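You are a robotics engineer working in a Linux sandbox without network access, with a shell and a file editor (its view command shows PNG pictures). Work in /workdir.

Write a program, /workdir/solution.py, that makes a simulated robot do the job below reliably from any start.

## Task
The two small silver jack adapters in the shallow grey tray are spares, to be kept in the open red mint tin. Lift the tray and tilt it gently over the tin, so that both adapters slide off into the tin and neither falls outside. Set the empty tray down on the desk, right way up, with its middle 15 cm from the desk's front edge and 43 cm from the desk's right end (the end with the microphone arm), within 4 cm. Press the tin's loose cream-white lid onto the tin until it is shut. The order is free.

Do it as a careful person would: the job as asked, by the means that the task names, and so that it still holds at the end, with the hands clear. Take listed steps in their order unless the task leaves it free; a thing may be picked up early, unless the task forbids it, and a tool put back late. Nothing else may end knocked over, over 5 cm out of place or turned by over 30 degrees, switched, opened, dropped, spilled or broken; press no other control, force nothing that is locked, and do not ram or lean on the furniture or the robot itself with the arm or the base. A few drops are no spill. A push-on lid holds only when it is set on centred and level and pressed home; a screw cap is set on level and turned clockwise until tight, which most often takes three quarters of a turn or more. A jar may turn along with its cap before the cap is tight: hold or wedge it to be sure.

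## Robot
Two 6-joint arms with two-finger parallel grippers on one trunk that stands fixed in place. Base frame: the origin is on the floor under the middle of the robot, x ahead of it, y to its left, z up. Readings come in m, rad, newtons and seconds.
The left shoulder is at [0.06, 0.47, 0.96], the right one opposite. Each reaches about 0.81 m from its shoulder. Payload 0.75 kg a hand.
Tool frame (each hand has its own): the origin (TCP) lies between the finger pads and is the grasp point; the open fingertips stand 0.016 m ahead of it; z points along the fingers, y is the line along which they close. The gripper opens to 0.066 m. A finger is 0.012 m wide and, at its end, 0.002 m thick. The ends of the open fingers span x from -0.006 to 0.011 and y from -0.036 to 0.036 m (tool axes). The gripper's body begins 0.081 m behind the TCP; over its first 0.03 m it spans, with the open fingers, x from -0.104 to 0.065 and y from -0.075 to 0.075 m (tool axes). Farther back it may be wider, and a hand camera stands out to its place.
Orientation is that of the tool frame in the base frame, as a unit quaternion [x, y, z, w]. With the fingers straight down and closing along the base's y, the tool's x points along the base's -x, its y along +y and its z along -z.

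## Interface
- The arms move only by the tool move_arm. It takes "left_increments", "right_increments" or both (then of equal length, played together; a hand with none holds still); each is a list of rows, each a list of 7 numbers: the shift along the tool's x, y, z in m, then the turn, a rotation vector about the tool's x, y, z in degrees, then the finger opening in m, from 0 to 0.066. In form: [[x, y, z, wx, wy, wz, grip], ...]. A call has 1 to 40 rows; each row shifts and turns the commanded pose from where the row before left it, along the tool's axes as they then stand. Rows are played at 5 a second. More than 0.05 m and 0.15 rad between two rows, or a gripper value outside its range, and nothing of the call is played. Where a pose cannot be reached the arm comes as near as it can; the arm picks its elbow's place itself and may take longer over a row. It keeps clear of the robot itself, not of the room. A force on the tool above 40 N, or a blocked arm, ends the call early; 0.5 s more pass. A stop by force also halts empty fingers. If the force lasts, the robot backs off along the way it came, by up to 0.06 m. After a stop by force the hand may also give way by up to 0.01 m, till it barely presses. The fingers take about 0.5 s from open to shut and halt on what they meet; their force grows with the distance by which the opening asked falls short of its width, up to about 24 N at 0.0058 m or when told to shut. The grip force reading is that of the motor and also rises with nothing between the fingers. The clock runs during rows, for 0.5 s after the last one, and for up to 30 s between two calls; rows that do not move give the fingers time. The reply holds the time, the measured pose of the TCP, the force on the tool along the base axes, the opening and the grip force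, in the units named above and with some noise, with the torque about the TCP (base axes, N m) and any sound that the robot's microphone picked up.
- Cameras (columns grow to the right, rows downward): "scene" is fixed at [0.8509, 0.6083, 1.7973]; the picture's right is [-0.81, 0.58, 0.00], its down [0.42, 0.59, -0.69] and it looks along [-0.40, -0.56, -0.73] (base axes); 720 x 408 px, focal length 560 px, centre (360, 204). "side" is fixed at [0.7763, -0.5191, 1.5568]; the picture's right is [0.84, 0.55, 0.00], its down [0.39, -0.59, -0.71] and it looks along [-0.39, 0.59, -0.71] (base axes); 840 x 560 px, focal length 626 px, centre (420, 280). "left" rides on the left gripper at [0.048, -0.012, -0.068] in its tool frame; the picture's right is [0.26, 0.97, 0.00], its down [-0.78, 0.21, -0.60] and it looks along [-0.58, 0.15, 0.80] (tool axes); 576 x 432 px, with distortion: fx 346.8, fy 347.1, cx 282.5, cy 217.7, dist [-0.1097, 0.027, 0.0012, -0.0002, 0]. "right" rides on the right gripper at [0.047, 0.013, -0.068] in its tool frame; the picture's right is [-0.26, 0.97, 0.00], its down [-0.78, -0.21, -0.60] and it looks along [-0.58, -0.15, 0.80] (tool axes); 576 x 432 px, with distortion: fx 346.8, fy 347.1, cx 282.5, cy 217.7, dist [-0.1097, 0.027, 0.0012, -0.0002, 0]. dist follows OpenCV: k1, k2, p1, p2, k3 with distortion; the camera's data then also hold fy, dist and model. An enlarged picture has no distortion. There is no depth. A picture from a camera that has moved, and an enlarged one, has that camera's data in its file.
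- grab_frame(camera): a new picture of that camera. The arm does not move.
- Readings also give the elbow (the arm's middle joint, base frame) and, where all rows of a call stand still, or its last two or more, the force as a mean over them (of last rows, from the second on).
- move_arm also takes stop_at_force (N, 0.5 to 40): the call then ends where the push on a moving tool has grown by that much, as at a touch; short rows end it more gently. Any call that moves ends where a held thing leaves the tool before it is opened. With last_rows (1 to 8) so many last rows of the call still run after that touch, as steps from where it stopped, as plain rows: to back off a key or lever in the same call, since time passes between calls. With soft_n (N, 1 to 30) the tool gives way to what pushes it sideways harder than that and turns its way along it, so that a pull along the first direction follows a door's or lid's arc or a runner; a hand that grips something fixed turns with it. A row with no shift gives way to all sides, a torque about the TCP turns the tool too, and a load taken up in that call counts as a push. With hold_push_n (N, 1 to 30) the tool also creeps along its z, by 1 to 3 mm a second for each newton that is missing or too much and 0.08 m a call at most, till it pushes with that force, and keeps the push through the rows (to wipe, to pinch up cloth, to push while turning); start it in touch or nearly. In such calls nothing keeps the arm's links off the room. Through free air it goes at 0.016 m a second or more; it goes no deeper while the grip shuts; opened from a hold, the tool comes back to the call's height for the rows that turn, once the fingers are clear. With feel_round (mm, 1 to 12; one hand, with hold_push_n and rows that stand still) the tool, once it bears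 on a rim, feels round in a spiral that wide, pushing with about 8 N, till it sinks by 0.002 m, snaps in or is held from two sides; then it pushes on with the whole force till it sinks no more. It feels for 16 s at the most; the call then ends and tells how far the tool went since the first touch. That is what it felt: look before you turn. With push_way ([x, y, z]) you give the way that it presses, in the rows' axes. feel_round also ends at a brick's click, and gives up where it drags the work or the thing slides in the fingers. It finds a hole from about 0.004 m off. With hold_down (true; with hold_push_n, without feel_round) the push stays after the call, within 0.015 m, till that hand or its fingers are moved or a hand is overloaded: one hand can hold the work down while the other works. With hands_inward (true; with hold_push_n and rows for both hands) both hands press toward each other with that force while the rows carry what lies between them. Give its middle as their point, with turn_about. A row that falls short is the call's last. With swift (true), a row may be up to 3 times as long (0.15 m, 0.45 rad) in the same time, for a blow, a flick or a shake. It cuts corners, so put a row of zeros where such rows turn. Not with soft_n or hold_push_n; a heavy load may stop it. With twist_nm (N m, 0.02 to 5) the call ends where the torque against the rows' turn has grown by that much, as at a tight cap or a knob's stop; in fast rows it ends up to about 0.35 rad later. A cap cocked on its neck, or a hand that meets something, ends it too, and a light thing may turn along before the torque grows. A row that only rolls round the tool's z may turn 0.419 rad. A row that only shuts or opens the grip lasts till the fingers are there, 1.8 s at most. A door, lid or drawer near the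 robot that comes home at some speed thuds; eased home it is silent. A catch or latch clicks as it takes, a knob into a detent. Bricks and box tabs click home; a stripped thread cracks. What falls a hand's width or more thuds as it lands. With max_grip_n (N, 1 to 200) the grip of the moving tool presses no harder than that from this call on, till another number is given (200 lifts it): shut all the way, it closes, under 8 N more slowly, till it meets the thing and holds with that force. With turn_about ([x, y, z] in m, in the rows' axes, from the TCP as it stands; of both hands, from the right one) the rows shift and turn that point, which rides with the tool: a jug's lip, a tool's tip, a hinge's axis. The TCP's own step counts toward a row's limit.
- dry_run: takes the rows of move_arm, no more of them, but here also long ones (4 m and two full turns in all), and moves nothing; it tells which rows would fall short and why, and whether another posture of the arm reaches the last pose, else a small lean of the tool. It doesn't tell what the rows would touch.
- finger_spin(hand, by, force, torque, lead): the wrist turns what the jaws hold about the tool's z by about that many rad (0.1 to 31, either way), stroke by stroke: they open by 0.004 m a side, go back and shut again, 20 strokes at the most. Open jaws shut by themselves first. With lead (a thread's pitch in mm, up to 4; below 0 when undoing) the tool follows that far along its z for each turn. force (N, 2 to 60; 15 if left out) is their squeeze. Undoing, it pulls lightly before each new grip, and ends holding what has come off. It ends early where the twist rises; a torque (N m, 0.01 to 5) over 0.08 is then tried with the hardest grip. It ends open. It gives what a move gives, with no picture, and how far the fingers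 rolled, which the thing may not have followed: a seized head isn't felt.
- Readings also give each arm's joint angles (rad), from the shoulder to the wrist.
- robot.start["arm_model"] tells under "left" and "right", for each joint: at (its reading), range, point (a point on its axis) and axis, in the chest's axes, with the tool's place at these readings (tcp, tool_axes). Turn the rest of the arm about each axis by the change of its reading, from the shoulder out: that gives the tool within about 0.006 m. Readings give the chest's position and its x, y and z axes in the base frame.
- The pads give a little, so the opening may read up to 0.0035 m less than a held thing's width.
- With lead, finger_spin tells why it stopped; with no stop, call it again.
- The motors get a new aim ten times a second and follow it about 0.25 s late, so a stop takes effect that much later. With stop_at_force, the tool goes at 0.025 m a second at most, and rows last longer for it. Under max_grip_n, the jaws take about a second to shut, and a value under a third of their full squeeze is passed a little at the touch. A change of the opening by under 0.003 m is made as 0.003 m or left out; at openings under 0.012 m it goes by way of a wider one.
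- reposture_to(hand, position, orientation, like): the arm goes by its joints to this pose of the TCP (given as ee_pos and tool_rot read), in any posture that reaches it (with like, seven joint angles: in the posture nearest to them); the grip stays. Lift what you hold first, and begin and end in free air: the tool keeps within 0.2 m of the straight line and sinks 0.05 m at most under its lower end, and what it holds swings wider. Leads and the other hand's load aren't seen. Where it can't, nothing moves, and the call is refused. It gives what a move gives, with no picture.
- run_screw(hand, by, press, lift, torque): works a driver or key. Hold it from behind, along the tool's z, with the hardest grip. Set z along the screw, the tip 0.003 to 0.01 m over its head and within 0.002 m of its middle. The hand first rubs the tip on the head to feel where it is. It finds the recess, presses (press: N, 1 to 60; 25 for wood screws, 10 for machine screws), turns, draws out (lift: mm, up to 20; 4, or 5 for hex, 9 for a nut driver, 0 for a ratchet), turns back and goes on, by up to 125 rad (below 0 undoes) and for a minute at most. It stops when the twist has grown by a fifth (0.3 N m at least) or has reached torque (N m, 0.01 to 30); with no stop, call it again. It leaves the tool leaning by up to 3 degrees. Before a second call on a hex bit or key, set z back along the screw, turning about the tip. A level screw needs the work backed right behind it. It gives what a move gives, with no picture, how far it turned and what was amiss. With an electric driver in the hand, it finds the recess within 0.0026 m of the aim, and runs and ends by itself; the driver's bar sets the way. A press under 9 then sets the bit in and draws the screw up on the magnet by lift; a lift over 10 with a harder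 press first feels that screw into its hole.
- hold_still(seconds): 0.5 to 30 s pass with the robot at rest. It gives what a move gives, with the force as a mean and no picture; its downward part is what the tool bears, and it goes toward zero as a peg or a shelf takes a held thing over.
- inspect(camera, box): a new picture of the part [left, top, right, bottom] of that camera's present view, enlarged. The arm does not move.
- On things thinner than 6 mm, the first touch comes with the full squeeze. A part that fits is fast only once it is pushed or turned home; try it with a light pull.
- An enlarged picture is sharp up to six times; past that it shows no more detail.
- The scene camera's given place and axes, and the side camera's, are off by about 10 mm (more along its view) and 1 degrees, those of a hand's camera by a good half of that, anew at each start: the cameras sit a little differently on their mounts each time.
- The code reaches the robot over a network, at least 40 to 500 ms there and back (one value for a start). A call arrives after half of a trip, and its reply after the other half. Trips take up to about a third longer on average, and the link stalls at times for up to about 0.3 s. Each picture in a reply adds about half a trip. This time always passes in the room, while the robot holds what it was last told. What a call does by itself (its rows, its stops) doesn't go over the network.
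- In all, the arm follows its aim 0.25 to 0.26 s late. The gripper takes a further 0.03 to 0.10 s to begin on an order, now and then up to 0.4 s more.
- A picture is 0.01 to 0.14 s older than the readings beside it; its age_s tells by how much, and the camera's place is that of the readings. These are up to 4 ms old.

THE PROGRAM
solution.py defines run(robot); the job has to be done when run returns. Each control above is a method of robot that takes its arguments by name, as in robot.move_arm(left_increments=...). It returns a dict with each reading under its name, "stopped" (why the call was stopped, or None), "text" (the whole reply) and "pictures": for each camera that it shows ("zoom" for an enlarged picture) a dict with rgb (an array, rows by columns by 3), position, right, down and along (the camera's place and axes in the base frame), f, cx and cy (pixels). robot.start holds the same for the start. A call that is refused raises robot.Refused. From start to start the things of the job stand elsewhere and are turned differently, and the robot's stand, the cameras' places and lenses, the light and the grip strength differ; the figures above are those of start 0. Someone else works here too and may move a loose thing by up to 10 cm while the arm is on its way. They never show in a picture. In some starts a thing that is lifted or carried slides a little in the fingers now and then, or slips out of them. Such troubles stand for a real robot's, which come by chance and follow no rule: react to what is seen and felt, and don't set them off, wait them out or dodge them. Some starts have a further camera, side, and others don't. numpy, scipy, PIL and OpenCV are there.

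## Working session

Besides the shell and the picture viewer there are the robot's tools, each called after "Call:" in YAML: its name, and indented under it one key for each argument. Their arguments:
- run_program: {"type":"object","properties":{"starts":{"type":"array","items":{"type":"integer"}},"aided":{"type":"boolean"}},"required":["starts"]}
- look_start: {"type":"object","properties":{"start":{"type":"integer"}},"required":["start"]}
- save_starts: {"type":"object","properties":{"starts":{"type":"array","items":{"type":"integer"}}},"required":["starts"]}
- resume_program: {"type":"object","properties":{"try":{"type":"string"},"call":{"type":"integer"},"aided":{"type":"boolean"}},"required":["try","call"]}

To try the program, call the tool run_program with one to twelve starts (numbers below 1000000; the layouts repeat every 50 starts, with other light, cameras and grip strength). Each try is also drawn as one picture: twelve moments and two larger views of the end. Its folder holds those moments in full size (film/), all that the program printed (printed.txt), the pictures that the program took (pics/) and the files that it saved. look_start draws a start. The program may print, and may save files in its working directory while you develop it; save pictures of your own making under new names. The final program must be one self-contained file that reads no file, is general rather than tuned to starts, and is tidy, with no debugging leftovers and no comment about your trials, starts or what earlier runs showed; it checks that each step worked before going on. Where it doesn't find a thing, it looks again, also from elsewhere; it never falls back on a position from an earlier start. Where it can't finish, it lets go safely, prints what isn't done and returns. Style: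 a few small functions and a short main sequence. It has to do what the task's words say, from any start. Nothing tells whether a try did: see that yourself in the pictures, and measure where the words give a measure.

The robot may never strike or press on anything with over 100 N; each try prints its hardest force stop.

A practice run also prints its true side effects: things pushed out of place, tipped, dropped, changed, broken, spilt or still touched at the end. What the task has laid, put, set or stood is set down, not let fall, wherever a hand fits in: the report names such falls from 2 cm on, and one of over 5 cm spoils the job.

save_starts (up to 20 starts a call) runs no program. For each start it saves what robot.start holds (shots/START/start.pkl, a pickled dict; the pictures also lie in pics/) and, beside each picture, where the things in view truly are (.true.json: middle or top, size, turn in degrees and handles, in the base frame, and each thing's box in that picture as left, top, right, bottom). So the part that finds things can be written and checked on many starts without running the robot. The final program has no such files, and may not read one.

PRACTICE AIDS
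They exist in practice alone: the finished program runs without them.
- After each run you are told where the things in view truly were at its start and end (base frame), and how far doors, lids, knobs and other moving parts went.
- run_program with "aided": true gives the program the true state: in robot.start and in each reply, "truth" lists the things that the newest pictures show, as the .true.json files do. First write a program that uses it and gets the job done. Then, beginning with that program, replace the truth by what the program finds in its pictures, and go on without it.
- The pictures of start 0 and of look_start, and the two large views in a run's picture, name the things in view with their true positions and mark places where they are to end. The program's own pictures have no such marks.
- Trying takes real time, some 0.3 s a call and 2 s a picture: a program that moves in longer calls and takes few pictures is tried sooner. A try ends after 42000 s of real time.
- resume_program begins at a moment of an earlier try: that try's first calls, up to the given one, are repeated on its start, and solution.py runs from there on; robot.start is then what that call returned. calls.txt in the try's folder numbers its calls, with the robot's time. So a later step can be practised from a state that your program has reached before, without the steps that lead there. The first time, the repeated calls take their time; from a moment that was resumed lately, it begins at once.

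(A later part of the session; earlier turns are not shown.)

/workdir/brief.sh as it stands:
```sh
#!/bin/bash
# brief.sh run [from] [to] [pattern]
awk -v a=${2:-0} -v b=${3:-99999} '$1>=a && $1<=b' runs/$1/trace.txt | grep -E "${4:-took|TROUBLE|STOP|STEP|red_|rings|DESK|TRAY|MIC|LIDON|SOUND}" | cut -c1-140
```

Call:
run_program:
  starts: [100,112,113,114,115,116,117,118,119,120,121,122]
  aided: true

```text
start 100: the program ran to its end; ended at 998 s after 606 calls; force stops 0; side effects: none; picture: runs/061_start100/film.png
truly, at the start (base frame, m): badge blank tray middle [0.5, -0.18, 0.807], turned -90.0 degrees; mint tin middle [0.623, 0.044, 0.835], turned 93.0 degrees; jack adapter middle [0.5, -0.196, 0.809], turned -90.0 degrees; jack adapter middle [0.509, -0.171, 0.809], turned -90.0 degrees; studio desk top [0.52, -0.01, 0.8], turned -90.0 degrees; microphone boom middle [0.522, -0.336, 1.223], turned to 45.0 degrees (shut -5.0, open 45.0); mint tin lid middle [0.5, 0.1, 0.806], turned -90.0 degrees; headphones middle [0.521, 0.345, 0.842], turned -70.0 degrees
truly, at the end (base frame, m): badge blank tray middle [0.484, -0.309, 0.807], turned -110.0 degrees; mint tin middle [0.623, 0.045, 0.835], turned 111.0 degrees; jack adapter middle [0.629, 0.05, 0.808], turned 84.0 degrees; jack adapter middle [0.614, 0.048, 0.808], turned 88.0 degrees; studio desk top [0.52, -0.01, 0.8], turned -90.0 degrees; headphones middle [0.521, 0.345, 0.842], turned -70.0 degrees; right arrow key middle [0.367, -0.091, 0.678], slid to -0.0 (shut 0.0, open 0.002); down arrow key middle [0.367, -0.072, 0.678], slid to -0.0 (shut 0.0, open 0.002); microphone arm middle [0.395, -0.629, 0.965], turned to -20.0 degrees (shut -20.0, open 80.0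); up arrow key middle [0.387, -0.072, 0.678], slid to -0.0 (shut 0.0, open 0.002); microphone boom middle [0.522, -0.336, 1.223], turned to 45.0 degrees (shut -5.0, open 45.0); left arrow key middle [0.367, -0.052, 0.678], slid to -0.0 (shut 0.0, open 0.002); headphone lead middle [0.495, 0.523, 0.808]; computer mouse middle [0.44, -0.48, 0.679], turned -98.0 degrees; right control key middle [0.367, 0.004, 0.678], slid to -0.0 (shut 0.0, open 0.002); right shift key middle [0.391, -0.006, 0.678], slid to -0.0 (shut 0.0, open 0.002)
truly, parts that move: microphone boom turns from -5 (shut) to 45 (open) degrees: 45 at the start, 45 to 45 on the way, 45 at the end; left alt key slides from 0 (shut) to 2 (open) mm: -0 at the start, -0 to -0 on the way, -0 at the end; function key slides from 0 (shut) to 2 (open) mm: -0 at the start, -0 to -0 on the way, -0 at the end; left control key slides from 0 (shut) to 2 (open) mm: -0 at the start, -0 to -0 on the way, -0 at the end; space bar slides from 0 (shut) to 2 (open) mm: -0 at the start, -0 to -0 on the way, -0 at the end; right alt key slides from 0 (shut) to 2 (open) mm: -0 at the start, -0 to -0 on the way, -0 at the end; right arrow key slides from 0 (shut) to 2 (open) mm: -0 at the start, -0 to -0 on the way, -0 at the end; full stop key slides from 0 (shut) to 2 (open) mm: -0 at the start, -0 to -0 on the way, -0 at the end
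Trouble: the right arm has stopped in row 1 (right hand): the held thing left the tool; the commanded pose is now the measured one.
Trouble: the adapter is not found.
Trouble: the right arm has stopped in row 5 (right hand): the held thing left the tool; the commanded pose is now the measured one.
The job is done.

start 112: the program ran to its end; ended at 484 s after 410 calls; force stops 0; side effects: none; picture: runs/061_start112/film.png
truly, at the start (base frame, m): badge blank tray middle [0.45, -0.08, 0.807], turned -90.0 degrees; mint tin middle [0.467, 0.052, 0.835], turned -28.0 degrees; jack adapter middle [0.45, -0.096, 0.809], turned -90.0 degrees; jack adapter middle [0.459, -0.071, 0.809], turned -90.0 degrees; studio desk top [0.47, 0.09, 0.8], turned -90.0 degrees; microphone boom middle [0.472, -0.236, 1.223], turned to 45.0 degrees (shut -5.0, open 45.0); mint tin lid middle [0.45, 0.2, 0.806], turned -90.0 degrees; gate pedal footswitch middle [0.616, -0.092, 0.847], slid to -0.0 (shut 0.0, open 0.004)
truly, at the end (base frame, m): badge blank tray middle [0.428, -0.201, 0.807], turned -117.0 degrees; mint tin middle [0.456, 0.052, 0.835], turned -28.0 degrees; jack adapter middle [0.446, 0.039, 0.808], turned 152.0 degrees; jack adapter middle [0.45, 0.051, 0.808], turned 153.0 degrees; studio desk top [0.47, 0.09, 0.8], turned -90.0 degrees; microphone arm middle [0.344, -0.529, 0.965], turned to -20.0 degrees (shut -20.0, open 80.0); headphones middle [0.471, 0.444, 0.842], turned -70.0 degrees; computer mouse middle [0.39, -0.38, 0.679], turned -98.0 degrees; mint tin lid middle [0.457, 0.051, 0.876], turned -28.0 degrees; microphone boom middle [0.472, -0.236, 1.223], turned to 45.0 degrees (shut -5.0, open 45.0); computer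 keyboard middle [0.359, 0.17, 0.667], turned -90.0 degrees; vocal microphone lead middle [0.498, -0.558, 0.824]; headphone lead middle [0.446, 0.623, 0.808]
truly, parts that move: microphone boom turns from -5 (shut) to 45 (open) degrees: 45 at the start, 45 to 45 on the way, 45 at the end; gate pedal footswitch slides from 0 (shut) to 4 (open) mm: -0 at the start, -0 to -0 on the way, -0 at the end; microphone arm turns from -20 (shut) to 80 (open) degrees: -20 at the start, -20 to -20 on the way, -20 at the end; right arrow key slides from 0 (shut) to 2 (open) mm: -0 at the start, -0 to -0 on the way, -0 at the end; space bar slides from 0 (shut) to 2 (open) mm: -0 at the start, -0 to -0 on the way, -0 at the end; right alt key slides from 0 (shut) to 2 (open) mm: -0 at the start, -0 to -0 on the way, -0 at the end; function key slides from 0 (shut) to 2 (open) mm: -0 at the start, -0 to -0 on the way, -0 at the end; right control key slides from 0 (shut) to 2 (open) mm: -0 at the start, -0 to -0 on the way, -0 at the end
Trouble: the right arm has stopped in row 1 (right hand): the held thing left the tool; the commanded pose is now the measured one.
The job is done.

start 113: the program ran to its end; ended at 382 s after 322 calls; force stops 0; side effects: none; picture: runs/061_start113/film.png
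truly, at the start (base frame, m): badge blank tray middle [0.5, -0.13, 0.807], turned -90.0 degrees; mint tin middle [0.54, 0.013, 0.835], turned 37.0 degrees; jack adapter middle [0.5, -0.146, 0.809], turned -90.0 degrees; jack adapter middle [0.509, -0.121, 0.809], turned -90.0 degrees; studio desk top [0.52, 0.04, 0.8], turned -90.0 degrees; microphone boom middle [0.522, -0.286, 1.223], turned to 45.0 degrees (shut -5.0, open 45.0); mint tin lid middle [0.5, 0.15, 0.806], turned -90.0 degrees
truly, at the end (base frame, m): badge blank tray middle [0.487, -0.249, 0.807], turned -114.0 degrees; mint tin middle [0.538, 0.016, 0.835], turned 37.0 degrees; jack adapter middle [0.525, 0.025, 0.808], turned 41.0 degrees; jack adapter middle [0.533, 0.016, 0.808], turned 49.0 degrees; studio desk top [0.52, 0.04, 0.8], turned -90.0 degrees; headphones middle [0.521, 0.394, 0.842], turned -70.0 degrees; microphone arm middle [0.394, -0.579, 0.965], turned to -20.0 degrees (shut -20.0, open 80.0); microphone boom middle [0.522, -0.286, 1.223], turned to 45.0 degrees (shut -5.0, open 45.0); computer mouse middle [0.44, -0.43, 0.679], turned -98.0 degrees; right arrow key middle [0.367, -0.041, 0.678], slid to -0.0 (shut 0.0, open 0.002); up arrow key middle [0.387, -0.022, 0.678], slid to -0.0 (shut 0.0, open 0.002); computer keyboard middle [0.409, 0.12, 0.667], turned -90.0 degrees; headphone lead middle [0.496, 0.573, 0.808]; mint tin lid middle [0.538, 0.016, 0.876], turned -143.0 degrees
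truly, parts that move: microphone boom turns from -5 (shut) to 45 (open) degrees: 45 at the start, 45 to 45 on the way, 45 at the end; microphone arm turns from -20 (shut) to 80 (open) degrees: -20 at the start, -20 to -20 on the way, -20 at the end; function key slides from 0 (shut) to 2 (open) mm: -0 at the start, -0 to -0 on the way, -0 at the end; space bar slides from 0 (shut) to 2 (open) mm: -0 at the start, -0 to -0 on the way, -0 at the end; left alt key slides from 0 (shut) to 2 (open) mm: -0 at the start, -0 to -0 on the way, -0 at the end; left control key slides from 0 (shut) to 2 (open) mm: -0 at the start, -0 to -0 on the way, -0 at the end; right alt key slides from 0 (shut) to 2 (open) mm: -0 at the start, -0 to -0 on the way, -0 at the end; full stop key slides from 0 (shut) to 2 (open) mm: -0 at the start, -0 to -0 on the way, -0 at the end
The job is done.

start 114: the program ran to its end; ended at 488 s after 328 calls; force stops 0; side effects: none; picture: runs/061_start114/film.png
truly, at the start (base frame, m): badge blank tray middle [0.45, -0.13, 0.807], turned -90.0 degrees; mint tin middle [0.557, 0.056, 0.835], turned -96.0 degrees; jack adapter middle [0.45, -0.146, 0.809], turned -90.0 degrees; jack adapter middle [0.459, -0.121, 0.809], turned -90.0 degrees; studio desk top [0.47, 0.04, 0.8], turned -90.0 degrees; microphone boom middle [0.472, -0.286, 1.223], turned to 45.0 degrees (shut -5.0, open 45.0); mint tin lid middle [0.45, 0.15, 0.806], turned -90.0 degrees; headphones middle [0.471, 0.394, 0.842], turned -70.0 degrees
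truly, at the end (base frame, m): badge blank tray middle [0.444, -0.257, 0.807], turned -113.0 degrees; mint tin middle [0.558, 0.055, 0.835], turned -94.0 degrees; jack adapter middle [0.566, 0.059, 0.808], turned 96.0 degrees; jack adapter middle [0.547, 0.057, 0.808], turned 86.0 degrees; studio desk top [0.47, 0.04, 0.8], turned -90.0 degrees; headphones middle [0.471, 0.394, 0.842], turned -70.0 degrees; microphone arm middle [0.344, -0.579, 0.965], turned to -20.0 degrees (shut -20.0, open 80.0); microphone boom middle [0.472, -0.286, 1.223], turned to 45.0 degrees (shut -5.0, open 45.0); computer mouse middle [0.39, -0.43, 0.679], turned -98.0 degrees; right arrow key middle [0.317, -0.041, 0.678], slid to -0.0 (shut 0.0, open 0.002); headphone lead middle [0.446, 0.573, 0.808]; down arrow key middle [0.317, -0.022, 0.678], slid to -0.0 (shut 0.0, open 0.002); computer keyboard middle [0.359, 0.12, 0.667], turned -90.0 degrees; left arrow key middle [0.317, -0.002, 0.678], slid to -0.0 (shut 0.0, open 0.002); mint tin lid middle [0.558, 0.055, 0.876], turned -95.0 degrees; gate pedal footswitch middle [0.616, -0.142, 0.847], slid to -0.0 (shut 0.0, open 0.004)
truly, parts that move: microphone boom turns from -5 (shut) to 45 (open) degrees: 45 at the start, 45 to 45 on the way, 45 at the end; microphone arm turns from -20 (shut) to 80 (open) degrees: -20 at the start, -20 to -20 on the way, -20 at the end; right arrow key slides from 0 (shut) to 2 (open) mm: -0 at the start, -0 to -0 on the way, -0 at the end; left alt key slides from 0 (shut) to 2 (open) mm: -0 at the start, -0 to -0 on the way, -0 at the end; space bar slides from 0 (shut) to 2 (open) mm: -0 at the start, -0 to -0 on the way, -0 at the end; left control key slides from 0 (shut) to 2 (open) mm: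 -0 at the start, -0 to -0 on the way, -0 at the end; right alt key slides from 0 (shut) to 2 (open) mm: -0 at the start, -0 to -0 on the way, -0 at the end; right control key slides from 0 (shut) to 2 (open) mm: -0 at the start, -0 to -0 on the way, -0 at the end
The job is done.

start 115: the program ran to its end; ended at 513 s after 332 calls; force stops 0; side effects: none; picture: runs/061_start115/film.png
truly, at the start (base frame, m): badge blank tray middle [0.45, -0.08, 0.807], turned -90.0 degrees; mint tin middle [0.55, -0.004, 0.835], turned -3.0 degrees; jack adapter middle [0.45, -0.096, 0.809], turned -90.0 degrees; jack adapter middle [0.459, -0.071, 0.809], turned -90.0 degrees; studio desk top [0.47, 0.09, 0.8], turned -90.0 degrees; microphone boom middle [0.472, -0.236, 1.223], turned to 45.0 degrees (shut -5.0, open 45.0); mint tin lid middle [0.45, 0.2, 0.806], turned -90.0 degrees; microphone arm middle [0.344, -0.529, 0.965], turned to -20.0 degrees (shut -20.0, open 80.0); gate pedal footswitch middle [0.616, -0.092, 0.847], slid to -0.0 (shut 0.0, open 0.004); preamp power switch middle [0.682, -0.19, 0.911], turned to 38.0 degrees (shut 0.0, open 38.0)
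truly, at the end (base frame, m): badge blank tray middle [0.442, -0.194, 0.807], turned -116.0 degrees; mint tin middle [0.539, -0.011, 0.835], turned -12.0 degrees; jack adapter middle [0.532, -0.01, 0.808], turned -165.0 degrees; jack adapter middle [0.541, -0.027, 0.808], turned 171.0 degrees; studio desk top [0.47, 0.09, 0.8], turned -90.0 degrees; microphone arm middle [0.344, -0.529, 0.965], turned to -20.0 degrees (shut -20.0, open 80.0); headphones middle [0.471, 0.444, 0.842], turned -70.0 degrees; computer mouse middle [0.39, -0.38, 0.679], turned -98.0 degrees; microphone boom middle [0.472, -0.236, 1.223], turned to 45.0 degrees (shut -5.0, open 45.0); computer keyboard middle [0.359, 0.17, 0.667], turned -90.0 degrees; vocal microphone lead middle [0.498, -0.558, 0.824]; right arrow key middle [0.317, 0.009, 0.678], slid to -0.0 (shut 0.0, open 0.002); left arrow key middle [0.317, 0.048, 0.678], slid to -0.0 (shut 0.0, open 0.002); mint tin lid middle [0.539, -0.011, 0.876], turned -14.0 degrees; down arrow key middle [0.317, 0.028, 0.678], slid to -0.0 (shut 0.0, open 0.002); headphone lead middle [0.446, 0.623, 0.808]
truly, parts that move: microphone boom turns from -5 (shut) to 45 (open) degrees: 45 at the start, 45 to 45 on the way, 45 at the end; microphone arm turns from -20 (shut) to 80 (open) degrees: -20 at the start, -20 to -20 on the way, -20 at the end; gate pedal footswitch slides from 0 (shut) to 4 (open) mm: -0 at the start, -0 to -0 on the way, -0 at the end; preamp power switch turns from 0 (shut) to 38 (open) degrees: 38 at the start, 38 to 38 on the way, 38 at the end; space bar slides from 0 (shut) to 2 (open) mm: -0 at the start, -0 to -0 on the way, -0 at the end; m key slides from 0 (shut) to 2 (open) mm: -0 at the start, -0 to -0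 on the way, -0 at the end; right alt key slides from 0 (shut) to 2 (open) mm: -0 at the start, -0 to -0 on the way, -0 at the end; function key slides from 0 (shut) to 2 (open) mm: -0 at the start, -0 to -0 on the way, -0 at the end
The job is done.

start 116: the simulator could not run this start; take another

start 117: the program ran to its end; ended at 620 s after 544 calls; force stops 0; side effects: none; picture: runs/061_start117/film.png
truly, at the start (base frame, m): badge blank tray middle [0.45, -0.18, 0.807], turned -90.0 degrees; mint tin middle [0.551, 0.077, 0.835], turned 103.0 degrees; jack adapter middle [0.45, -0.196, 0.809], turned -90.0 degrees; jack adapter middle [0.459, -0.171, 0.809], turned -90.0 degrees; studio desk top [0.47, -0.01, 0.8], turned -90.0 degrees; microphone boom middle [0.472, -0.336, 1.223], turned to 45.0 degrees (shut -5.0, open 45.0); mint tin lid middle [0.45, 0.1, 0.806], turned -90.0 degrees; headphones middle [0.471, 0.344, 0.842], turned -70.0 degrees; gate pedal footswitch middle [0.616, -0.192, 0.847], slid to -0.0 (shut 0.0, open 0.004); chorus pedal footswitch middle [0.646, -0.118, 0.847], slid to -0.0 (shut 0.0, open 0.004); preamp power switch middle [0.682, -0.29, 0.911], turned to 38.0 degrees (shut 0.0, open 38.0)
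truly, at the end (base frame, m): badge blank tray middle [0.431, -0.296, 0.807], turned -114.0 degrees; mint tin middle [0.616, 0.037, 0.835], turned 89.0 degrees; jack adapter middle [0.599, 0.035, 0.808], turned 89.0 degrees; jack adapter middle [0.613, 0.036, 0.808], turned 80.0 degrees; studio desk top [0.47, -0.01, 0.8], turned -90.0 degrees; headphones middle [0.471, 0.344, 0.842], turned -70.0 degrees; left control key middle [0.317, 0.236, 0.678], slid to -0.0 (shut 0.0, open 0.002); right arrow key middle [0.317, -0.091, 0.678], slid to -0.0 (shut 0.0, open 0.002); microphone boom middle [0.472, -0.336, 1.223], turned to 45.0 degrees (shut -5.0, open 45.0); left alt key middle [0.317, 0.207, 0.678], slid to -0.0 (shut 0.0, open 0.002); headphone lead middle [0.446, 0.523, 0.808]; function key middle [0.317, 0.182, 0.678], slid to -0.0 (shut 0.0, open 0.002); down arrow key middle [0.317, -0.072, 0.678], slid to -0.0 (shut 0.0, open 0.002); microphone arm middle [0.344, -0.629, 0.965], turned to -20.0 degrees (shut -20.0, open 80.0); up arrow key middle [0.337, -0.072, 0.678], slid to -0.0 (shut 0.0, open 0.002); left arrow key middle [0.317, -0.052, 0.678], slid to -0.0 (shut 0.0, open 0.002)
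truly, parts that move: microphone boom turns from -5 (shut) to 45 (open) degrees: 45 at the start, 45 to 45 on the way, 45 at the end; gate pedal footswitch slides from 0 (shut) to 4 (open) mm: -0 at the start, -0 to -0 on the way, -0 at the end; chorus pedal footswitch slides from 0 (shut) to 4 (open) mm: -0 at the start, -0 to -0 on the way, -0 at the end; preamp power switch turns from 0 (shut) to 38 (open) degrees: 38 at the start, 38 to 38 on the way, 38 at the end; right arrow key slides from 0 (shut) to 2 (open) mm: -0 at the start, -0 to -0 on the way, -0 at the end; down arrow key slides from 0 (shut) to 2 (open) mm: -0 at the start, -0 to -0 on the way, -0 at the end; up arrow key slides from 0 (shut) to 2 (open) mm: -0 at the start, -0 to -0 on the way, -0 at the end; left arrow key slides from 0 (shut) to 2 (open) mm: -0 at the start, -0 to -0 on the way, -0 at the end
Trouble: the tin is not back in its place with its lid shut.
Trouble: the lid is out of reach.
Trouble: the lid is not found.
Trouble: the lid is out of reach.
Trouble: the lid is out of reach.
Trouble: the lid is out of reach.
Trouble: the lid is out of reach.
Trouble: the lid is out of reach.
Trouble: the lid is out of reach.
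Trouble: the lid is out of reach.
Not done: putting the tin back with its lid shut.

start 118: the program ran to its end; ended at 467 s after 332 calls; force stops 0; side effects: none; picture: runs/061_start118/film.png
truly, at the start (base frame, m): badge blank tray middle [0.5, -0.13, 0.807], turned -90.0 degrees; mint tin middle [0.422, 0.06, 0.835], turned 8.0 degrees; jack adapter middle [0.5, -0.146, 0.809], turned -90.0 degrees; jack adapter middle [0.509, -0.121, 0.809], turned -90.0 degrees; studio desk top [0.52, 0.04, 0.8], turned -90.0 degrees; microphone boom middle [0.522, -0.286, 1.223], turned to 45.0 degrees (shut -5.0, open 45.0); mint tin lid middle [0.5, 0.15, 0.806], turned -90.0 degrees
truly, at the end (base frame, m): badge blank tray middle [0.485, -0.244, 0.807], turned -112.0 degrees; mint tin middle [0.419, 0.047, 0.835], turned 10.0 degrees; jack adapter middle [0.412, 0.056, 0.808], turned 179.0 degrees; jack adapter middle [0.418, 0.044, 0.808], turned 0.0 degrees; studio desk top [0.52, 0.04, 0.8], turned -90.0 degrees; headphones middle [0.521, 0.395, 0.842], turned -70.0 degrees; mint tin lid middle [0.419, 0.047, 0.876], turned 8.0 degrees; microphone arm middle [0.395, -0.579, 0.965], turned to -20.0 degrees (shut -20.0, open 80.0); microphone boom middle [0.522, -0.286, 1.223], turned to 45.0 degrees (shut -5.0, open 45.0); computer mouse middle [0.44, -0.43, 0.679], turned -98.0 degrees; right arrow key middle [0.367, -0.041, 0.678], slid to -0.0 (shut 0.0, open 0.002); down arrow key middle [0.367, -0.022, 0.678], slid to -0.0 (shut 0.0, open 0.002); computer keyboard middle [0.409, 0.12, 0.667], turned -90.0 degrees; headphone lead middle [0.495, 0.573, 0.808]; up arrow key middle [0.387, -0.022, 0.678], slid to -0.0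 (shut 0.0, open 0.002); left arrow key middle [0.367, -0.002, 0.678], slid to -0.0 (shut 0.0, open 0.002)
truly, parts that move: microphone boom turns from -5 (shut) to 45 (open) degrees: 45 at the start, 45 to 45 on the way, 45 at the end; microphone arm turns from -20 (shut) to 80 (open) degrees: -20 at the start, -20 to -20 on the way, -20 at the end; function key slides from 0 (shut) to 2 (open) mm: -0 at the start, -0 to -0 on the way, -0 at the end; left alt key slides from 0 (shut) to 2 (open) mm: -0 at the start, -0 to -0 on the way, -0 at the end; space bar slides from 0 (shut) to 2 (open) mm: -0 at the start, -0 to -0 on the way, -0 at the end; left control key slides from 0 (shut) to 2 (open) mm: -0 at the start, -0 to -0 on the way, -0 at the end; right alt key slides from 0 (shut) to 2 (open) mm: -0 at the start, -0 to -0 on the way, -0 at the end; right control key slides from 0 (shut) to 2 (open) mm: -0 at the start, -0 to -0 on the way, -0 at the end
The job is done.

start 119: the program ran to its end; ended at 449 s after 333 calls; force stops 0; side effects: none; picture: runs/061_start119/film.png
truly, at the start (base frame, m): badge blank tray middle [0.45, -0.13, 0.807], turned -90.0 degrees; mint tin middle [0.354, 0.059, 0.835], turned 119.0 degrees; jack adapter middle [0.45, -0.146, 0.809], turned -90.0 degrees; jack adapter middle [0.459, -0.121, 0.809], turned -90.0 degrees; studio desk top [0.47, 0.04, 0.8], turned -90.0 degrees; microphone boom middle [0.472, -0.286, 1.223], turned to 45.0 degrees (shut -5.0, open 45.0); mint tin lid middle [0.45, 0.15, 0.806], turned -90.0 degrees; headphones middle [0.471, 0.394, 0.842], turned -70.0 degrees; gate pedal footswitch middle [0.616, -0.142, 0.847], slid to -0.0 (shut 0.0, open 0.004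)
truly, at the end (base frame, m): badge blank tray middle [0.453, -0.246, 0.807], turned -109.0 degrees; mint tin middle [0.365, 0.056, 0.835], turned 120.0 degrees; jack adapter middle [0.376, 0.069, 0.809], turned 124.0 degrees; jack adapter middle [0.369, 0.046, 0.808], turned 168.0 degrees; studio desk top [0.47, 0.04, 0.8], turned -90.0 degrees; headphones middle [0.471, 0.394, 0.842], turned -70.0 degrees; mint tin lid middle [0.365, 0.056, 0.876], turned -60.0 degrees; microphone arm middle [0.344, -0.579, 0.965], turned to -20.0 degrees (shut -20.0, open 80.0); microphone boom middle [0.472, -0.286, 1.223], turned to 45.0 degrees (shut -5.0, open 45.0); computer mouse middle [0.39, -0.43, 0.679], turned -98.0 degrees; space bar middle [0.317, 0.16, 0.678], slid to -0.0 (shut 0.0, open 0.002); right arrow key middle [0.317, -0.041, 0.678], slid to -0.0 (shut 0.0, open 0.002); headphone lead middle [0.446, 0.573, 0.808]; down arrow key middle [0.317, -0.022, 0.678], slid to -0.0 (shut 0.0, open 0.002); right alt key middle [0.317, 0.084, 0.678], slid to -0.0 (shut 0.0, open 0.002); computer keyboard middle [0.359, 0.12, 0.667], turned -90.0 degrees
truly, parts that move: microphone boom turns from -5 (shut) to 45 (open) degrees: 45 at the start, 45 to 45 on the way, 45 at the end; gate pedal footswitch slides from 0 (shut) to 4 (open) mm: -0 at the start, -0 to -0 on the way, -0 at the end; microphone arm turns from -20 (shut) to 80 (open) degrees: -20 at the start, -20 to -20 on the way, -20 at the end; right arrow key slides from 0 (shut) to 2 (open) mm: -0 at the start, -0 to -0 on the way, -0 at the end; function key slides from 0 (shut) to 2 (open) mm: -0 at the start, -0 to -0 on the way, -0 at the end; left alt key slides from 0 (shut) to 2 (open) mm: -0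 at the start, -0 to -0 on the way, -0 at the end; c key slides from 0 (shut) to 2 (open) mm: -0 at the start, -0 to -0 on the way, -0 at the end; v key slides from 0 (shut) to 2 (open) mm: -0 at the start, -0 to -0 on the way, -0 at the end
The job is done.

start 120: the program ran to its end; ended at 469 s after 337 calls; force stops 0; side effects: none; picture: runs/061_start120/film.png
truly, at the start (base frame, m): badge blank tray middle [0.4, -0.08, 0.807], turned -90.0 degrees; mint tin middle [0.358, 0.068, 0.835], turned -51.0 degrees; jack adapter middle [0.4, -0.096, 0.809], turned -90.0 degrees; jack adapter middle [0.409, -0.071, 0.809], turned -90.0 degrees; studio desk top [0.42, 0.09, 0.8], turned -90.0 degrees; microphone boom middle [0.422, -0.236, 1.223], turned to 45.0 degrees (shut -5.0, open 45.0); mint tin lid middle [0.4, 0.2, 0.806], turned -90.0 degrees; gate pedal footswitch middle [0.566, -0.092, 0.847], slid to -0.0 (shut 0.0, open 0.004); preamp power switch middle [0.632, -0.189, 0.911], turned to 38.0 degrees (shut 0.0, open 38.0); chorus pedal footswitch middle [0.596, -0.017, 0.847], slid to -0.0 (shut 0.0, open 0.004); headphones middle [0.421, 0.445, 0.842], turned -70.0 degrees; pick box lid middle [0.62, 0.065, 0.849], turned -78.0 degrees
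truly, at the end (base frame, m): badge blank tray middle [0.386, -0.185, 0.807], turned -115.0 degrees; mint tin middle [0.358, 0.065, 0.835], turned -53.0 degrees; jack adapter middle [0.36, 0.069, 0.808], turned 125.0 degrees; jack adapter middle [0.347, 0.063, 0.808], turned -57.0 degrees; studio desk top [0.42, 0.09, 0.8], turned -90.0 degrees; headphones middle [0.421, 0.445, 0.842], turned -70.0 degrees; microphone arm middle [0.295, -0.529, 0.965], turned to -20.0 degrees (shut -20.0, open 80.0); mint tin lid middle [0.358, 0.065, 0.876], turned -52.0 degrees; microphone boom middle [0.422, -0.236, 1.223], turned to 45.0 degrees (shut -5.0, open 45.0); function key middle [0.267, 0.282, 0.678], slid to -0.0 (shut 0.0, open 0.002); space bar middle [0.267, 0.21, 0.678], slid to -0.0 (shut 0.0, open 0.002); right alt key middle [0.267, 0.134, 0.678], slid to -0.0 (shut 0.0, open 0.002); computer keyboard middle [0.309, 0.17, 0.667], turned -90.0 degrees; right control key middle [0.267, 0.104, 0.678], slid to -0.0 (shut 0.0, open 0.002); vocal microphone lead middle [0.448, -0.558, 0.824]; right arrow key middle [0.267, 0.009, 0.678], slid to -0.0 (shut 0.0, open 0.002)
truly, parts that move: microphone boom turns from -5 (shut) to 45 (open) degrees: 45 at the start, 45 to 45 on the way, 45 at the end; gate pedal footswitch slides from 0 (shut) to 4 (open) mm: -0 at the start, -0 to -0 on the way, -0 at the end; preamp power switch turns from 0 (shut) to 38 (open) degrees: 38 at the start, 38 to 38 on the way, 38 at the end; chorus pedal footswitch slides from 0 (shut) to 4 (open) mm: -0 at the start, -0 to -0 on the way, -0 at the end; microphone arm turns from -20 (shut) to 80 (open) degrees: -20 at the start, -20 to -20 on the way, -20 at the end; space bar slides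 from 0 (shut) to 2 (open) mm: -0 at the start, -0 to -0 on the way, -0 at the end; right alt key slides from 0 (shut) to 2 (open) mm: -0 at the start, -0 to -0 on the way, -0 at the end; function key slides from 0 (shut) to 2 (open) mm: -0 at the start, -0 to -0 on the way, -0 at the end
The job is done.

start 121: the program ran to its end; ended at 526 s after 367 calls; force stops 0; side effects: none; picture: runs/061_start121/film.png
truly, at the start (base frame, m): badge blank tray middle [0.45, -0.13, 0.807], turned -90.0 degrees; mint tin middle [0.562, -0.034, 0.835], turned -47.0 degrees; jack adapter middle [0.45, -0.146, 0.809], turned -90.0 degrees; jack adapter middle [0.459, -0.121, 0.809], turned -90.0 degrees; studio desk top [0.47, 0.04, 0.8], turned -90.0 degrees; microphone boom middle [0.472, -0.286, 1.223], turned to 45.0 degrees (shut -5.0, open 45.0); mint tin lid middle [0.45, 0.15, 0.806], turned -90.0 degrees
truly, at the end (base frame, m): badge blank tray middle [0.436, -0.255, 0.807], turned -114.0 degrees; mint tin middle [0.566, -0.033, 0.835], turned -46.0 degrees; jack adapter middle [0.557, -0.032, 0.808], turned 106.0 degrees; jack adapter middle [0.549, -0.038, 0.827], turned 50.0 degrees; studio desk top [0.47, 0.04, 0.8], turned -90.0 degrees; headphones middle [0.471, 0.395, 0.842], turned -70.0 degrees; microphone arm middle [0.345, -0.579, 0.965], turned to -20.0 degrees (shut -20.0, open 80.0); microphone boom middle [0.472, -0.286, 1.223], turned to 45.0 degrees (shut -5.0, open 45.0); computer mouse middle [0.39, -0.43, 0.679], turned -98.0 degrees; right arrow key middle [0.317, -0.041, 0.678], slid to -0.0 (shut 0.0, open 0.002); headphone lead middle [0.445, 0.573, 0.808]; up arrow key middle [0.337, -0.022, 0.678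], slid to -0.0 (shut 0.0, open 0.002); computer keyboard middle [0.359, 0.12, 0.667], turned -90.0 degrees; mint tin lid middle [0.566, -0.033, 0.876], turned -46.0 degrees; gate pedal footswitch middle [0.616, -0.142, 0.847], slid to -0.0 (shut 0.0, open 0.004)
truly, parts that move: microphone boom turns from -5 (shut) to 45 (open) degrees: 45 at the start, 45 to 45 on the way, 45 at the end; microphone arm turns from -20 (shut) to 80 (open) degrees: -20 at the start, -20 to -20 on the way, -20 at the end; function key slides from 0 (shut) to 2 (open) mm: -0 at the start, -0 to -0 on the way, -0 at the end; left alt key slides from 0 (shut) to 2 (open) mm: -0 at the start, -0 to -0 on the way, -0 at the end; space bar slides from 0 (shut) to 2 (open) mm: -0 at the start, -0 to -0 on the way, -0 at the end; left control key slides from 0 (shut) to 2 (open) mm: -0 at the start, -0 to -0 on the way, -0 at the end; left shift key slides from 0 (shut) to 2 (open) mm: -0 at the start, -0 to -0 on the way, -0 at the end; right alt key slides from 0 (shut) to 2 (open) mm: -0 at the start, -0 to -0 on the way, -0 at the end
Trouble: the tray is not seen where it should be.
The job is done.

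start 122: the program ran to its end; ended at 472 s after 340 calls; force stops 0; side effects: none; picture: runs/061_start122/film.png
truly, at the start (base frame, m): badge blank tray middle [0.4, -0.13, 0.807], turned -90.0 degrees; mint tin middle [0.494, 0.075, 0.835], turned -135.0 degrees; jack adapter middle [0.4, -0.146, 0.809], turned -90.0 degrees; jack adapter middle [0.409, -0.121, 0.809], turned -90.0 degrees; studio desk top [0.42, 0.04, 0.8], turned -90.0 degrees; microphone boom middle [0.422, -0.286, 1.223], turned to 45.0 degrees (shut -5.0, open 45.0); mint tin lid middle [0.4, 0.15, 0.806], turned -90.0 degrees; gate pedal footswitch middle [0.566, -0.142, 0.847], slid to -0.0 (shut 0.0, open 0.004); headphones middle [0.421, 0.395, 0.842], turned -70.0 degrees; chorus pedal footswitch middle [0.596, -0.067, 0.847], slid to -0.0 (shut 0.0, open 0.004); preamp power switch middle [0.632, -0.239, 0.911], turned to 38.0 degrees (shut 0.0, open 38.0)
truly, at the end (base frame, m): badge blank tray middle [0.404, -0.261, 0.807], turned -116.0 degrees; mint tin middle [0.492, 0.081, 0.835], turned -137.0 degrees; jack adapter middle [0.504, 0.075, 0.808], turned 47.0 degrees; jack adapter middle [0.485, 0.079, 0.808], turned 73.0 degrees; studio desk top [0.42, 0.04, 0.8], turned -90.0 degrees; headphones middle [0.421, 0.395, 0.842], turned -70.0 degrees; microphone arm middle [0.295, -0.579, 0.965], turned to -20.0 degrees (shut -20.0, open 80.0); microphone boom middle [0.422, -0.286, 1.223], turned to 45.0 degrees (shut -5.0, open 45.0); mint tin lid middle [0.492, 0.081, 0.876], turned -138.0 degrees; right arrow key middle [0.267, -0.041, 0.678], slid to -0.0 (shut 0.0, open 0.002); headphone lead middle [0.395, 0.573, 0.808]; gate pedal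 footswitch middle [0.566, -0.142, 0.847], slid to -0.0 (shut 0.0, open 0.004); down arrow key middle [0.267, -0.022, 0.678], slid to -0.0 (shut 0.0, open 0.002); computer keyboard middle [0.309, 0.12, 0.667], turned -90.0 degrees; left arrow key middle [0.267, -0.002, 0.678], slid to -0.0 (shut 0.0, open 0.002); preamp phantom switch middle [0.632, -0.285, 0.902], turned to -0.0 degrees (shut 0.0, open 38.0)
truly, parts that move: microphone boom turns from -5 (shut) to 45 (open) degrees: 45 at the start, 45 to 45 on the way, 45 at the end; gate pedal footswitch slides from 0 (shut) to 4 (open) mm: -0 at the start, -0 to -0 on the way, -0 at the end; chorus pedal footswitch slides from 0 (shut) to 4 (open) mm: -0 at the start, -0 to -0 on the way, -0 at the end; preamp power switch turns from 0 (shut) to 38 (open) degrees: 38 at the start, 38 to 38 on the way, 38 at the end; microphone arm turns from -20 (shut) to 80 (open) degrees: -20 at the start, -20 to -20 on the way, -20 at the end; monitor controller mono switch turns from 0 (shut) to 38 (open) degrees: -0 at the start, -0 to -0 on the way, -0 at the end; function key slides from 0 (shut) to 2 (open) mm: -0 at the start, -0 to -0 on the way, -0 at the end; space bar slides from 0 (shut) to 2 (open) mm: -0 at the start, -0 to -0 on the way, -0 at the end
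The job is done.
```

```bash
cd /workdir; ./brief.sh 061_start117 0 999 'took|TROUBLE|STOP|STEP|red_|rings|MIC|LIDON|SOUND|examine (tin|lid)|take|search' | grep -v view_desk | head -60 | cut -c1-130; echo == 121;  ./brief.sh 061_start121 0 999 'took|TROUBLE|STOP|STEP|take tray|rings' | grep -v view_desk | head -20 | cut -c1-130; echo == 100;  ./brief.sh 061_start100 0 999 'took|TROUBLE|STOP|STEP|rings|bar|marks|LIDON' | grep -v view_desk | head -50 | cut -c1-130
```

```text
7 #2 search tray 0.82 465,-181,800/-1,2,92 G -4,-1,0 E 15,-0,0/2
26 #9 search lid 0.99 481,98,814/-4,1,93 G -15,2,14 E 31,-2,14/3
29 #10 search tin 0.88 582,74,821/-3,3,107 G -53,2,21 E 28,-2,21/4
32 #11 examine lid 0.97 460,90,801/-4,0,91 G -0,2,1 E 10,-10,1/1
32 ==== STEP survey True [('tin', '551,77,800', 103), ('lid', '450,100,800', -90)]
42 #15 take tray 0.72 460,-184,798/-1,3,92 G 5,-4,4 E 10,-3,-2/2
54 took tray right lean 20 to 444,-300,800/0,0,65
77 #18 examine tin 0.98 566,70,801/-4,1,105 G -13,11,1 E 12,-8,1/2
79 #19 take tin 0.84 557,70,794/3,1,-74 G -9,0,-6 E 4,-8,-6/3
89 took tin left lean 30 to 430,-20,800/0,0,-95
109 #21 examine tin 0.93 444,-26,803/-4,0,85 G -16,21,3 E 9,-13,3/1
118 #24 take tray 0.72 426,-308,793/-1,1,66 G -8,-2,-2 E -4,-1,-7/3
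130 took tray right lean 25 to 487,-30,947/-65,0,85
227 #49 rings True
228 ==== STEP fill_tin True [('tin', '431,-14,800', 84), ('lid', '450,100,800', -90)]
232 ==== STEP place_tray True [('tin', '431,-14,800', 84), ('lid', '450,100,800', -90)]
236 #52 examine tin 0.95 445,-28,802/-4,0,85 G -11,17,2 E 11,-13,2/1
239 #53 examine lid 0.94 458,91,803/-4,0,91 G -5,3,3 E 8,-9,3/1
241 #54 take lid 0.98 451,94,790/2,0,-88 G -7,3,-13 E 0,-6,-10/2
253 took lid left lean 30 to 445,-28,895/0,0,-95
282 LIDON -0,0,71/0,0,1
294 SOUND heard: snap
298 ==== STEP shut_tin True [('tin', '429,-15,800', 84), ('lid', '429,-15,870', -95)]
301 #62 examine lid 0.93 438,-24,874/-4,0,87 G -5,4,4 E 8,-9,4/2
304 #63 examine lid 0.92 438,-24,874/-4,0,87 G -3,3,4 E 9,-9,4/2
306 #64 take lid 0.86 428,-24,860/2,0,-92 G -10,-0,-14 E -1,-9,-10/3
313 took lid left lean 40 to 566,70,870/0,0,-75
331 #66 examine lid 0.77 583,73,871/-1,2,103 G -1,3,1 E 15,-6,1/0
332 #67 examine lid 0.96 702,-46,840/-2,2,102 G 55,-38,-30 E 134,-125,-30/-1
335 #68 examine lid 0.79 684,-47,843/-5,-1,107 G 32,-12,-27 E 115,-126,-27/4
336 #69 examine lid 0.11 607,46,882/0,1,55 G -15,-15,12 E 39,-32,12/-48
337 #70 examine lid 0.39 620,-43,886/-3,2,95 G 34,-2,16 E 52,-121,16/-8
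338 #71 examine lid 0.83 696,-53,835/2,-2,-76 G -7,-6,-35 E 128,-132,-35/1
342 #72 examine lid 0.39 688,-48,839/-2,2,110 G 40,-13,-31 E 120,-127,-31/7
343 #73 examine lid 0.14 632,27,880/-1,-1,57 G 14,-32,10 E 64,-52,10/-46
344 #74 examine lid 0.39 621,-71,868/-0,4,92 G 40,-27,-2 E 53,-149,-2/-11
345 #75 examine lid 0.87 695,-52,836/2,-2,-76 G -1,1,-34 E 126,-131,-34/1
348 #76 examine lid 0.80 682,-46,844/-5,-1,107 G 35,-9,-26 E 113,-125,-26/4
352 #77 examine lid 0.64 634,-54,858/-2,3,14 G 19,7,-12 E 67,-132,-12/-89
353 #78 examine lid 0.12 588,53,861/1,0,156 G 14,12,-9 E 20,-26,-9/53
354 #79 examine lid 0.67 640,-120,854/-3,0,5 G 18,6,-16 E 72,-199,-16/82
355 #80 examine lid 0.47 657,-51,850/-6,-2,-73 G -25,-6,-20 E 89,-130,-20/4
358 #81 search lid 0.98 724,-28,824/-1,2,104 G -43,-2,24 E 156,-107,-46/1
361 #82 examine lid 0.08 739,-1,802/0,-0,60 G 3,-12,2 E 171,-80,-68/-43
362 #83 examine lid 0.49 695,-97,794/-0,5,7 G -38,0,-6 E 127,-176,-76/84
363 #84 examine lid 0.23 668,51,777/-1,1,134 G 28,-17,-23 E 99,-28,-93/31
364 #85 examine lid 0.97 685,-25,828/0,-2,-76 G -39,3,28 E 117,-104,-42/1
364 take TROUBLE the lid is out of reach
369 #86 examine lid 0.30 822,-32,798/-0,-7,121 G 14,-22,-2 E 221,-85,-72/21
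370 #87 examine lid 0.49 754,-124,813/0,-3,95 G 26,-39,13 E 152,-177,-57/-5
371 #88 examine lid 0.30 752,33,794/-1,-1,100 G 16,10,-6 E 150,-20,-76/0
372 #89 examine lid 0.28 699,-60,801/-0,3,-74 G 13,-34,1 E 97,-112,-69/6
375 #90 search lid 0.14 858,-71,807/1,-1,54 G -18,4,7 E 256,-123,-63/-46
376 #91 search lid 0.50 867,23,798/-3,3,96 G 1,-4,-2 E 265,-29,-72/-4
377 #92 search lid 0.65 784,59,824/-3,-7,6 G -22,3,24 E 181,7,-46/86
378 #93 search lid 0.23 675,-23,837/-1,0,-70 G -11,3,37 E 73,-75,-33/10
381 #94 search lid 0.11 641,53,883/0,1,150 G -30,-1,13 E 39,2,13/50
382 #95 search lid 0.50 439,-221,880/2,1,157 G -17,10,10 E -163,-273,10/57
383 #96 search lid 0.09 235,-18,848/1,-1,128 G 25,-19,-22 E -367,-70,-22/28
384 #97 search lid 0.00 458,-6,846/0,0,-89 G 24,16,-24 E -144,-58,-24/-9
== 121
32 ==== STEP survey True [('tin', '562,-34,800', -47), ('lid', '450,150,800', -90)]
42 #15 take tray 0.80 456,-123,800/-3,1,90 G -1,2,1 E 6,7,-0/-0
52 took tray right lean 20 to 445,-246,800/0,0,65
84 took tin left lean 50 to 430,-0,800/0,0,-95
111 #24 take tray 0.60 431,-270,787/-2,2,65 G -7,-9,-13 E -1,-7,-13/-0
123 took tray right lean 25 to 481,-11,947/-65,0,84
219 #49 rings True
220 ==== STEP fill_tin True [('tin', '430,3,800', -99), ('lid', '450,150,800', -90)]
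229 #53 take tray 0.25 421,-266,795/-3,0,60 G -16,5,-4 E 50,75,-5/-1
229 take TROUBLE the tray is not seen where it should be
243 #58 take tray 0.80 379,-336,799/-2,-0,61 G 0,5,-1 E 8,4,-1/0
254 took tray right lean 20 to 445,-246,800/0,0,65
271 ==== STEP place_tray True [('tin', '430,3,800', -99), ('lid', '450,150,800', -90)]
289 took lid left lean 20 to 437,-7,895/0,0,-95
333 ==== STEP shut_tin True [('tin', '432,1,800', -99), ('lid', '432,1,870', -99)]
350 took lid left lean 50 to 567,-40,870/0,0,-43
366 ==== STEP return_tin True [('tin', '566,-33,800', -46), ('lid', '566,-33,870', -46)]
== 100
58 #29 marks 7,-10
79 ==== STEP survey True [('tin', '623,44,800', 93), ('lid', '500,100,800', -90)]
84 #38 marks 8,-11
100 took tray right lean 20 to 489,-301,800/0,0,65
119 #42 marks 17,-4
141 took tin left lean 50 to 430,-0,800/0,0,-95
174 took tin right lean 20 to 430,-0,800/0,0,-95
213 took tray right lean 25 to 476,-10,947/-65,0,86
218 STOP right elbow 81 stopped in row 1 (right hand): the held thing left the tool; the commanded pose 
218 move TROUBLE the right arm has stopped in row 1 (right hand): the held thing left the tool; the commanded pose is now the meas
225 #55 bar none
227 #56 bar none
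229 #57 bar none
231 #58 bar none
233 #59 bar 290,-400,800/0,0,90
237 #61 marks 19,0
239 #62 bar none
241 #63 bar none
243 #64 bar none
245 #65 bar none
245 take TROUBLE the adapter is not found
248 #66 bar none
250 #67 bar none
252 #68 bar none
254 #69 bar none
256 #70 bar none
258 #71 bar none
262 #73 marks 19,1
285 took tray right lean 25 to 476,-10,947/-65,0,86
293 STOP right elbow 125 stopped in row 5 (right hand): the held thing left the tool; the commanded pose 
293 move TROUBLE the right arm has stopped in row 5 (right hand): the held thing left the tool; the commanded pose is now the meas
297 #79 bar none
299 #80 bar none
301 #81 bar none
303 #82 bar none
305 #83 bar none
307 #84 bar none
314 #87 marks -42,-5
329 took tray right lean 20 to 489,-301,800/0,0,65
348 #91 marks -45,3
370 took tray right lean 25 to 476,-10,947/-65,0,86
489 #120 marks None
495 #122 rings True
496 ==== STEP fill_tin True [('tin', '426,-4,800', 85), ('lid', '500,100,800', -90)]
500 #124 marks None
500 ==== STEP place_tray True [('tin', '426,-4,800', 85), ('lid', '500,100,800', -90)]
523 took lid left lean 20 to 428,-7,895/0,0,85
550 LIDON -1,-0,71/0,0,2
568 ==== STEP shut_tin True [('tin', '424,-7,800', 82), ('lid', '424,-7,870', -94)]
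590 took lid left lean 50 to 627,42,870/0,0,-67
```

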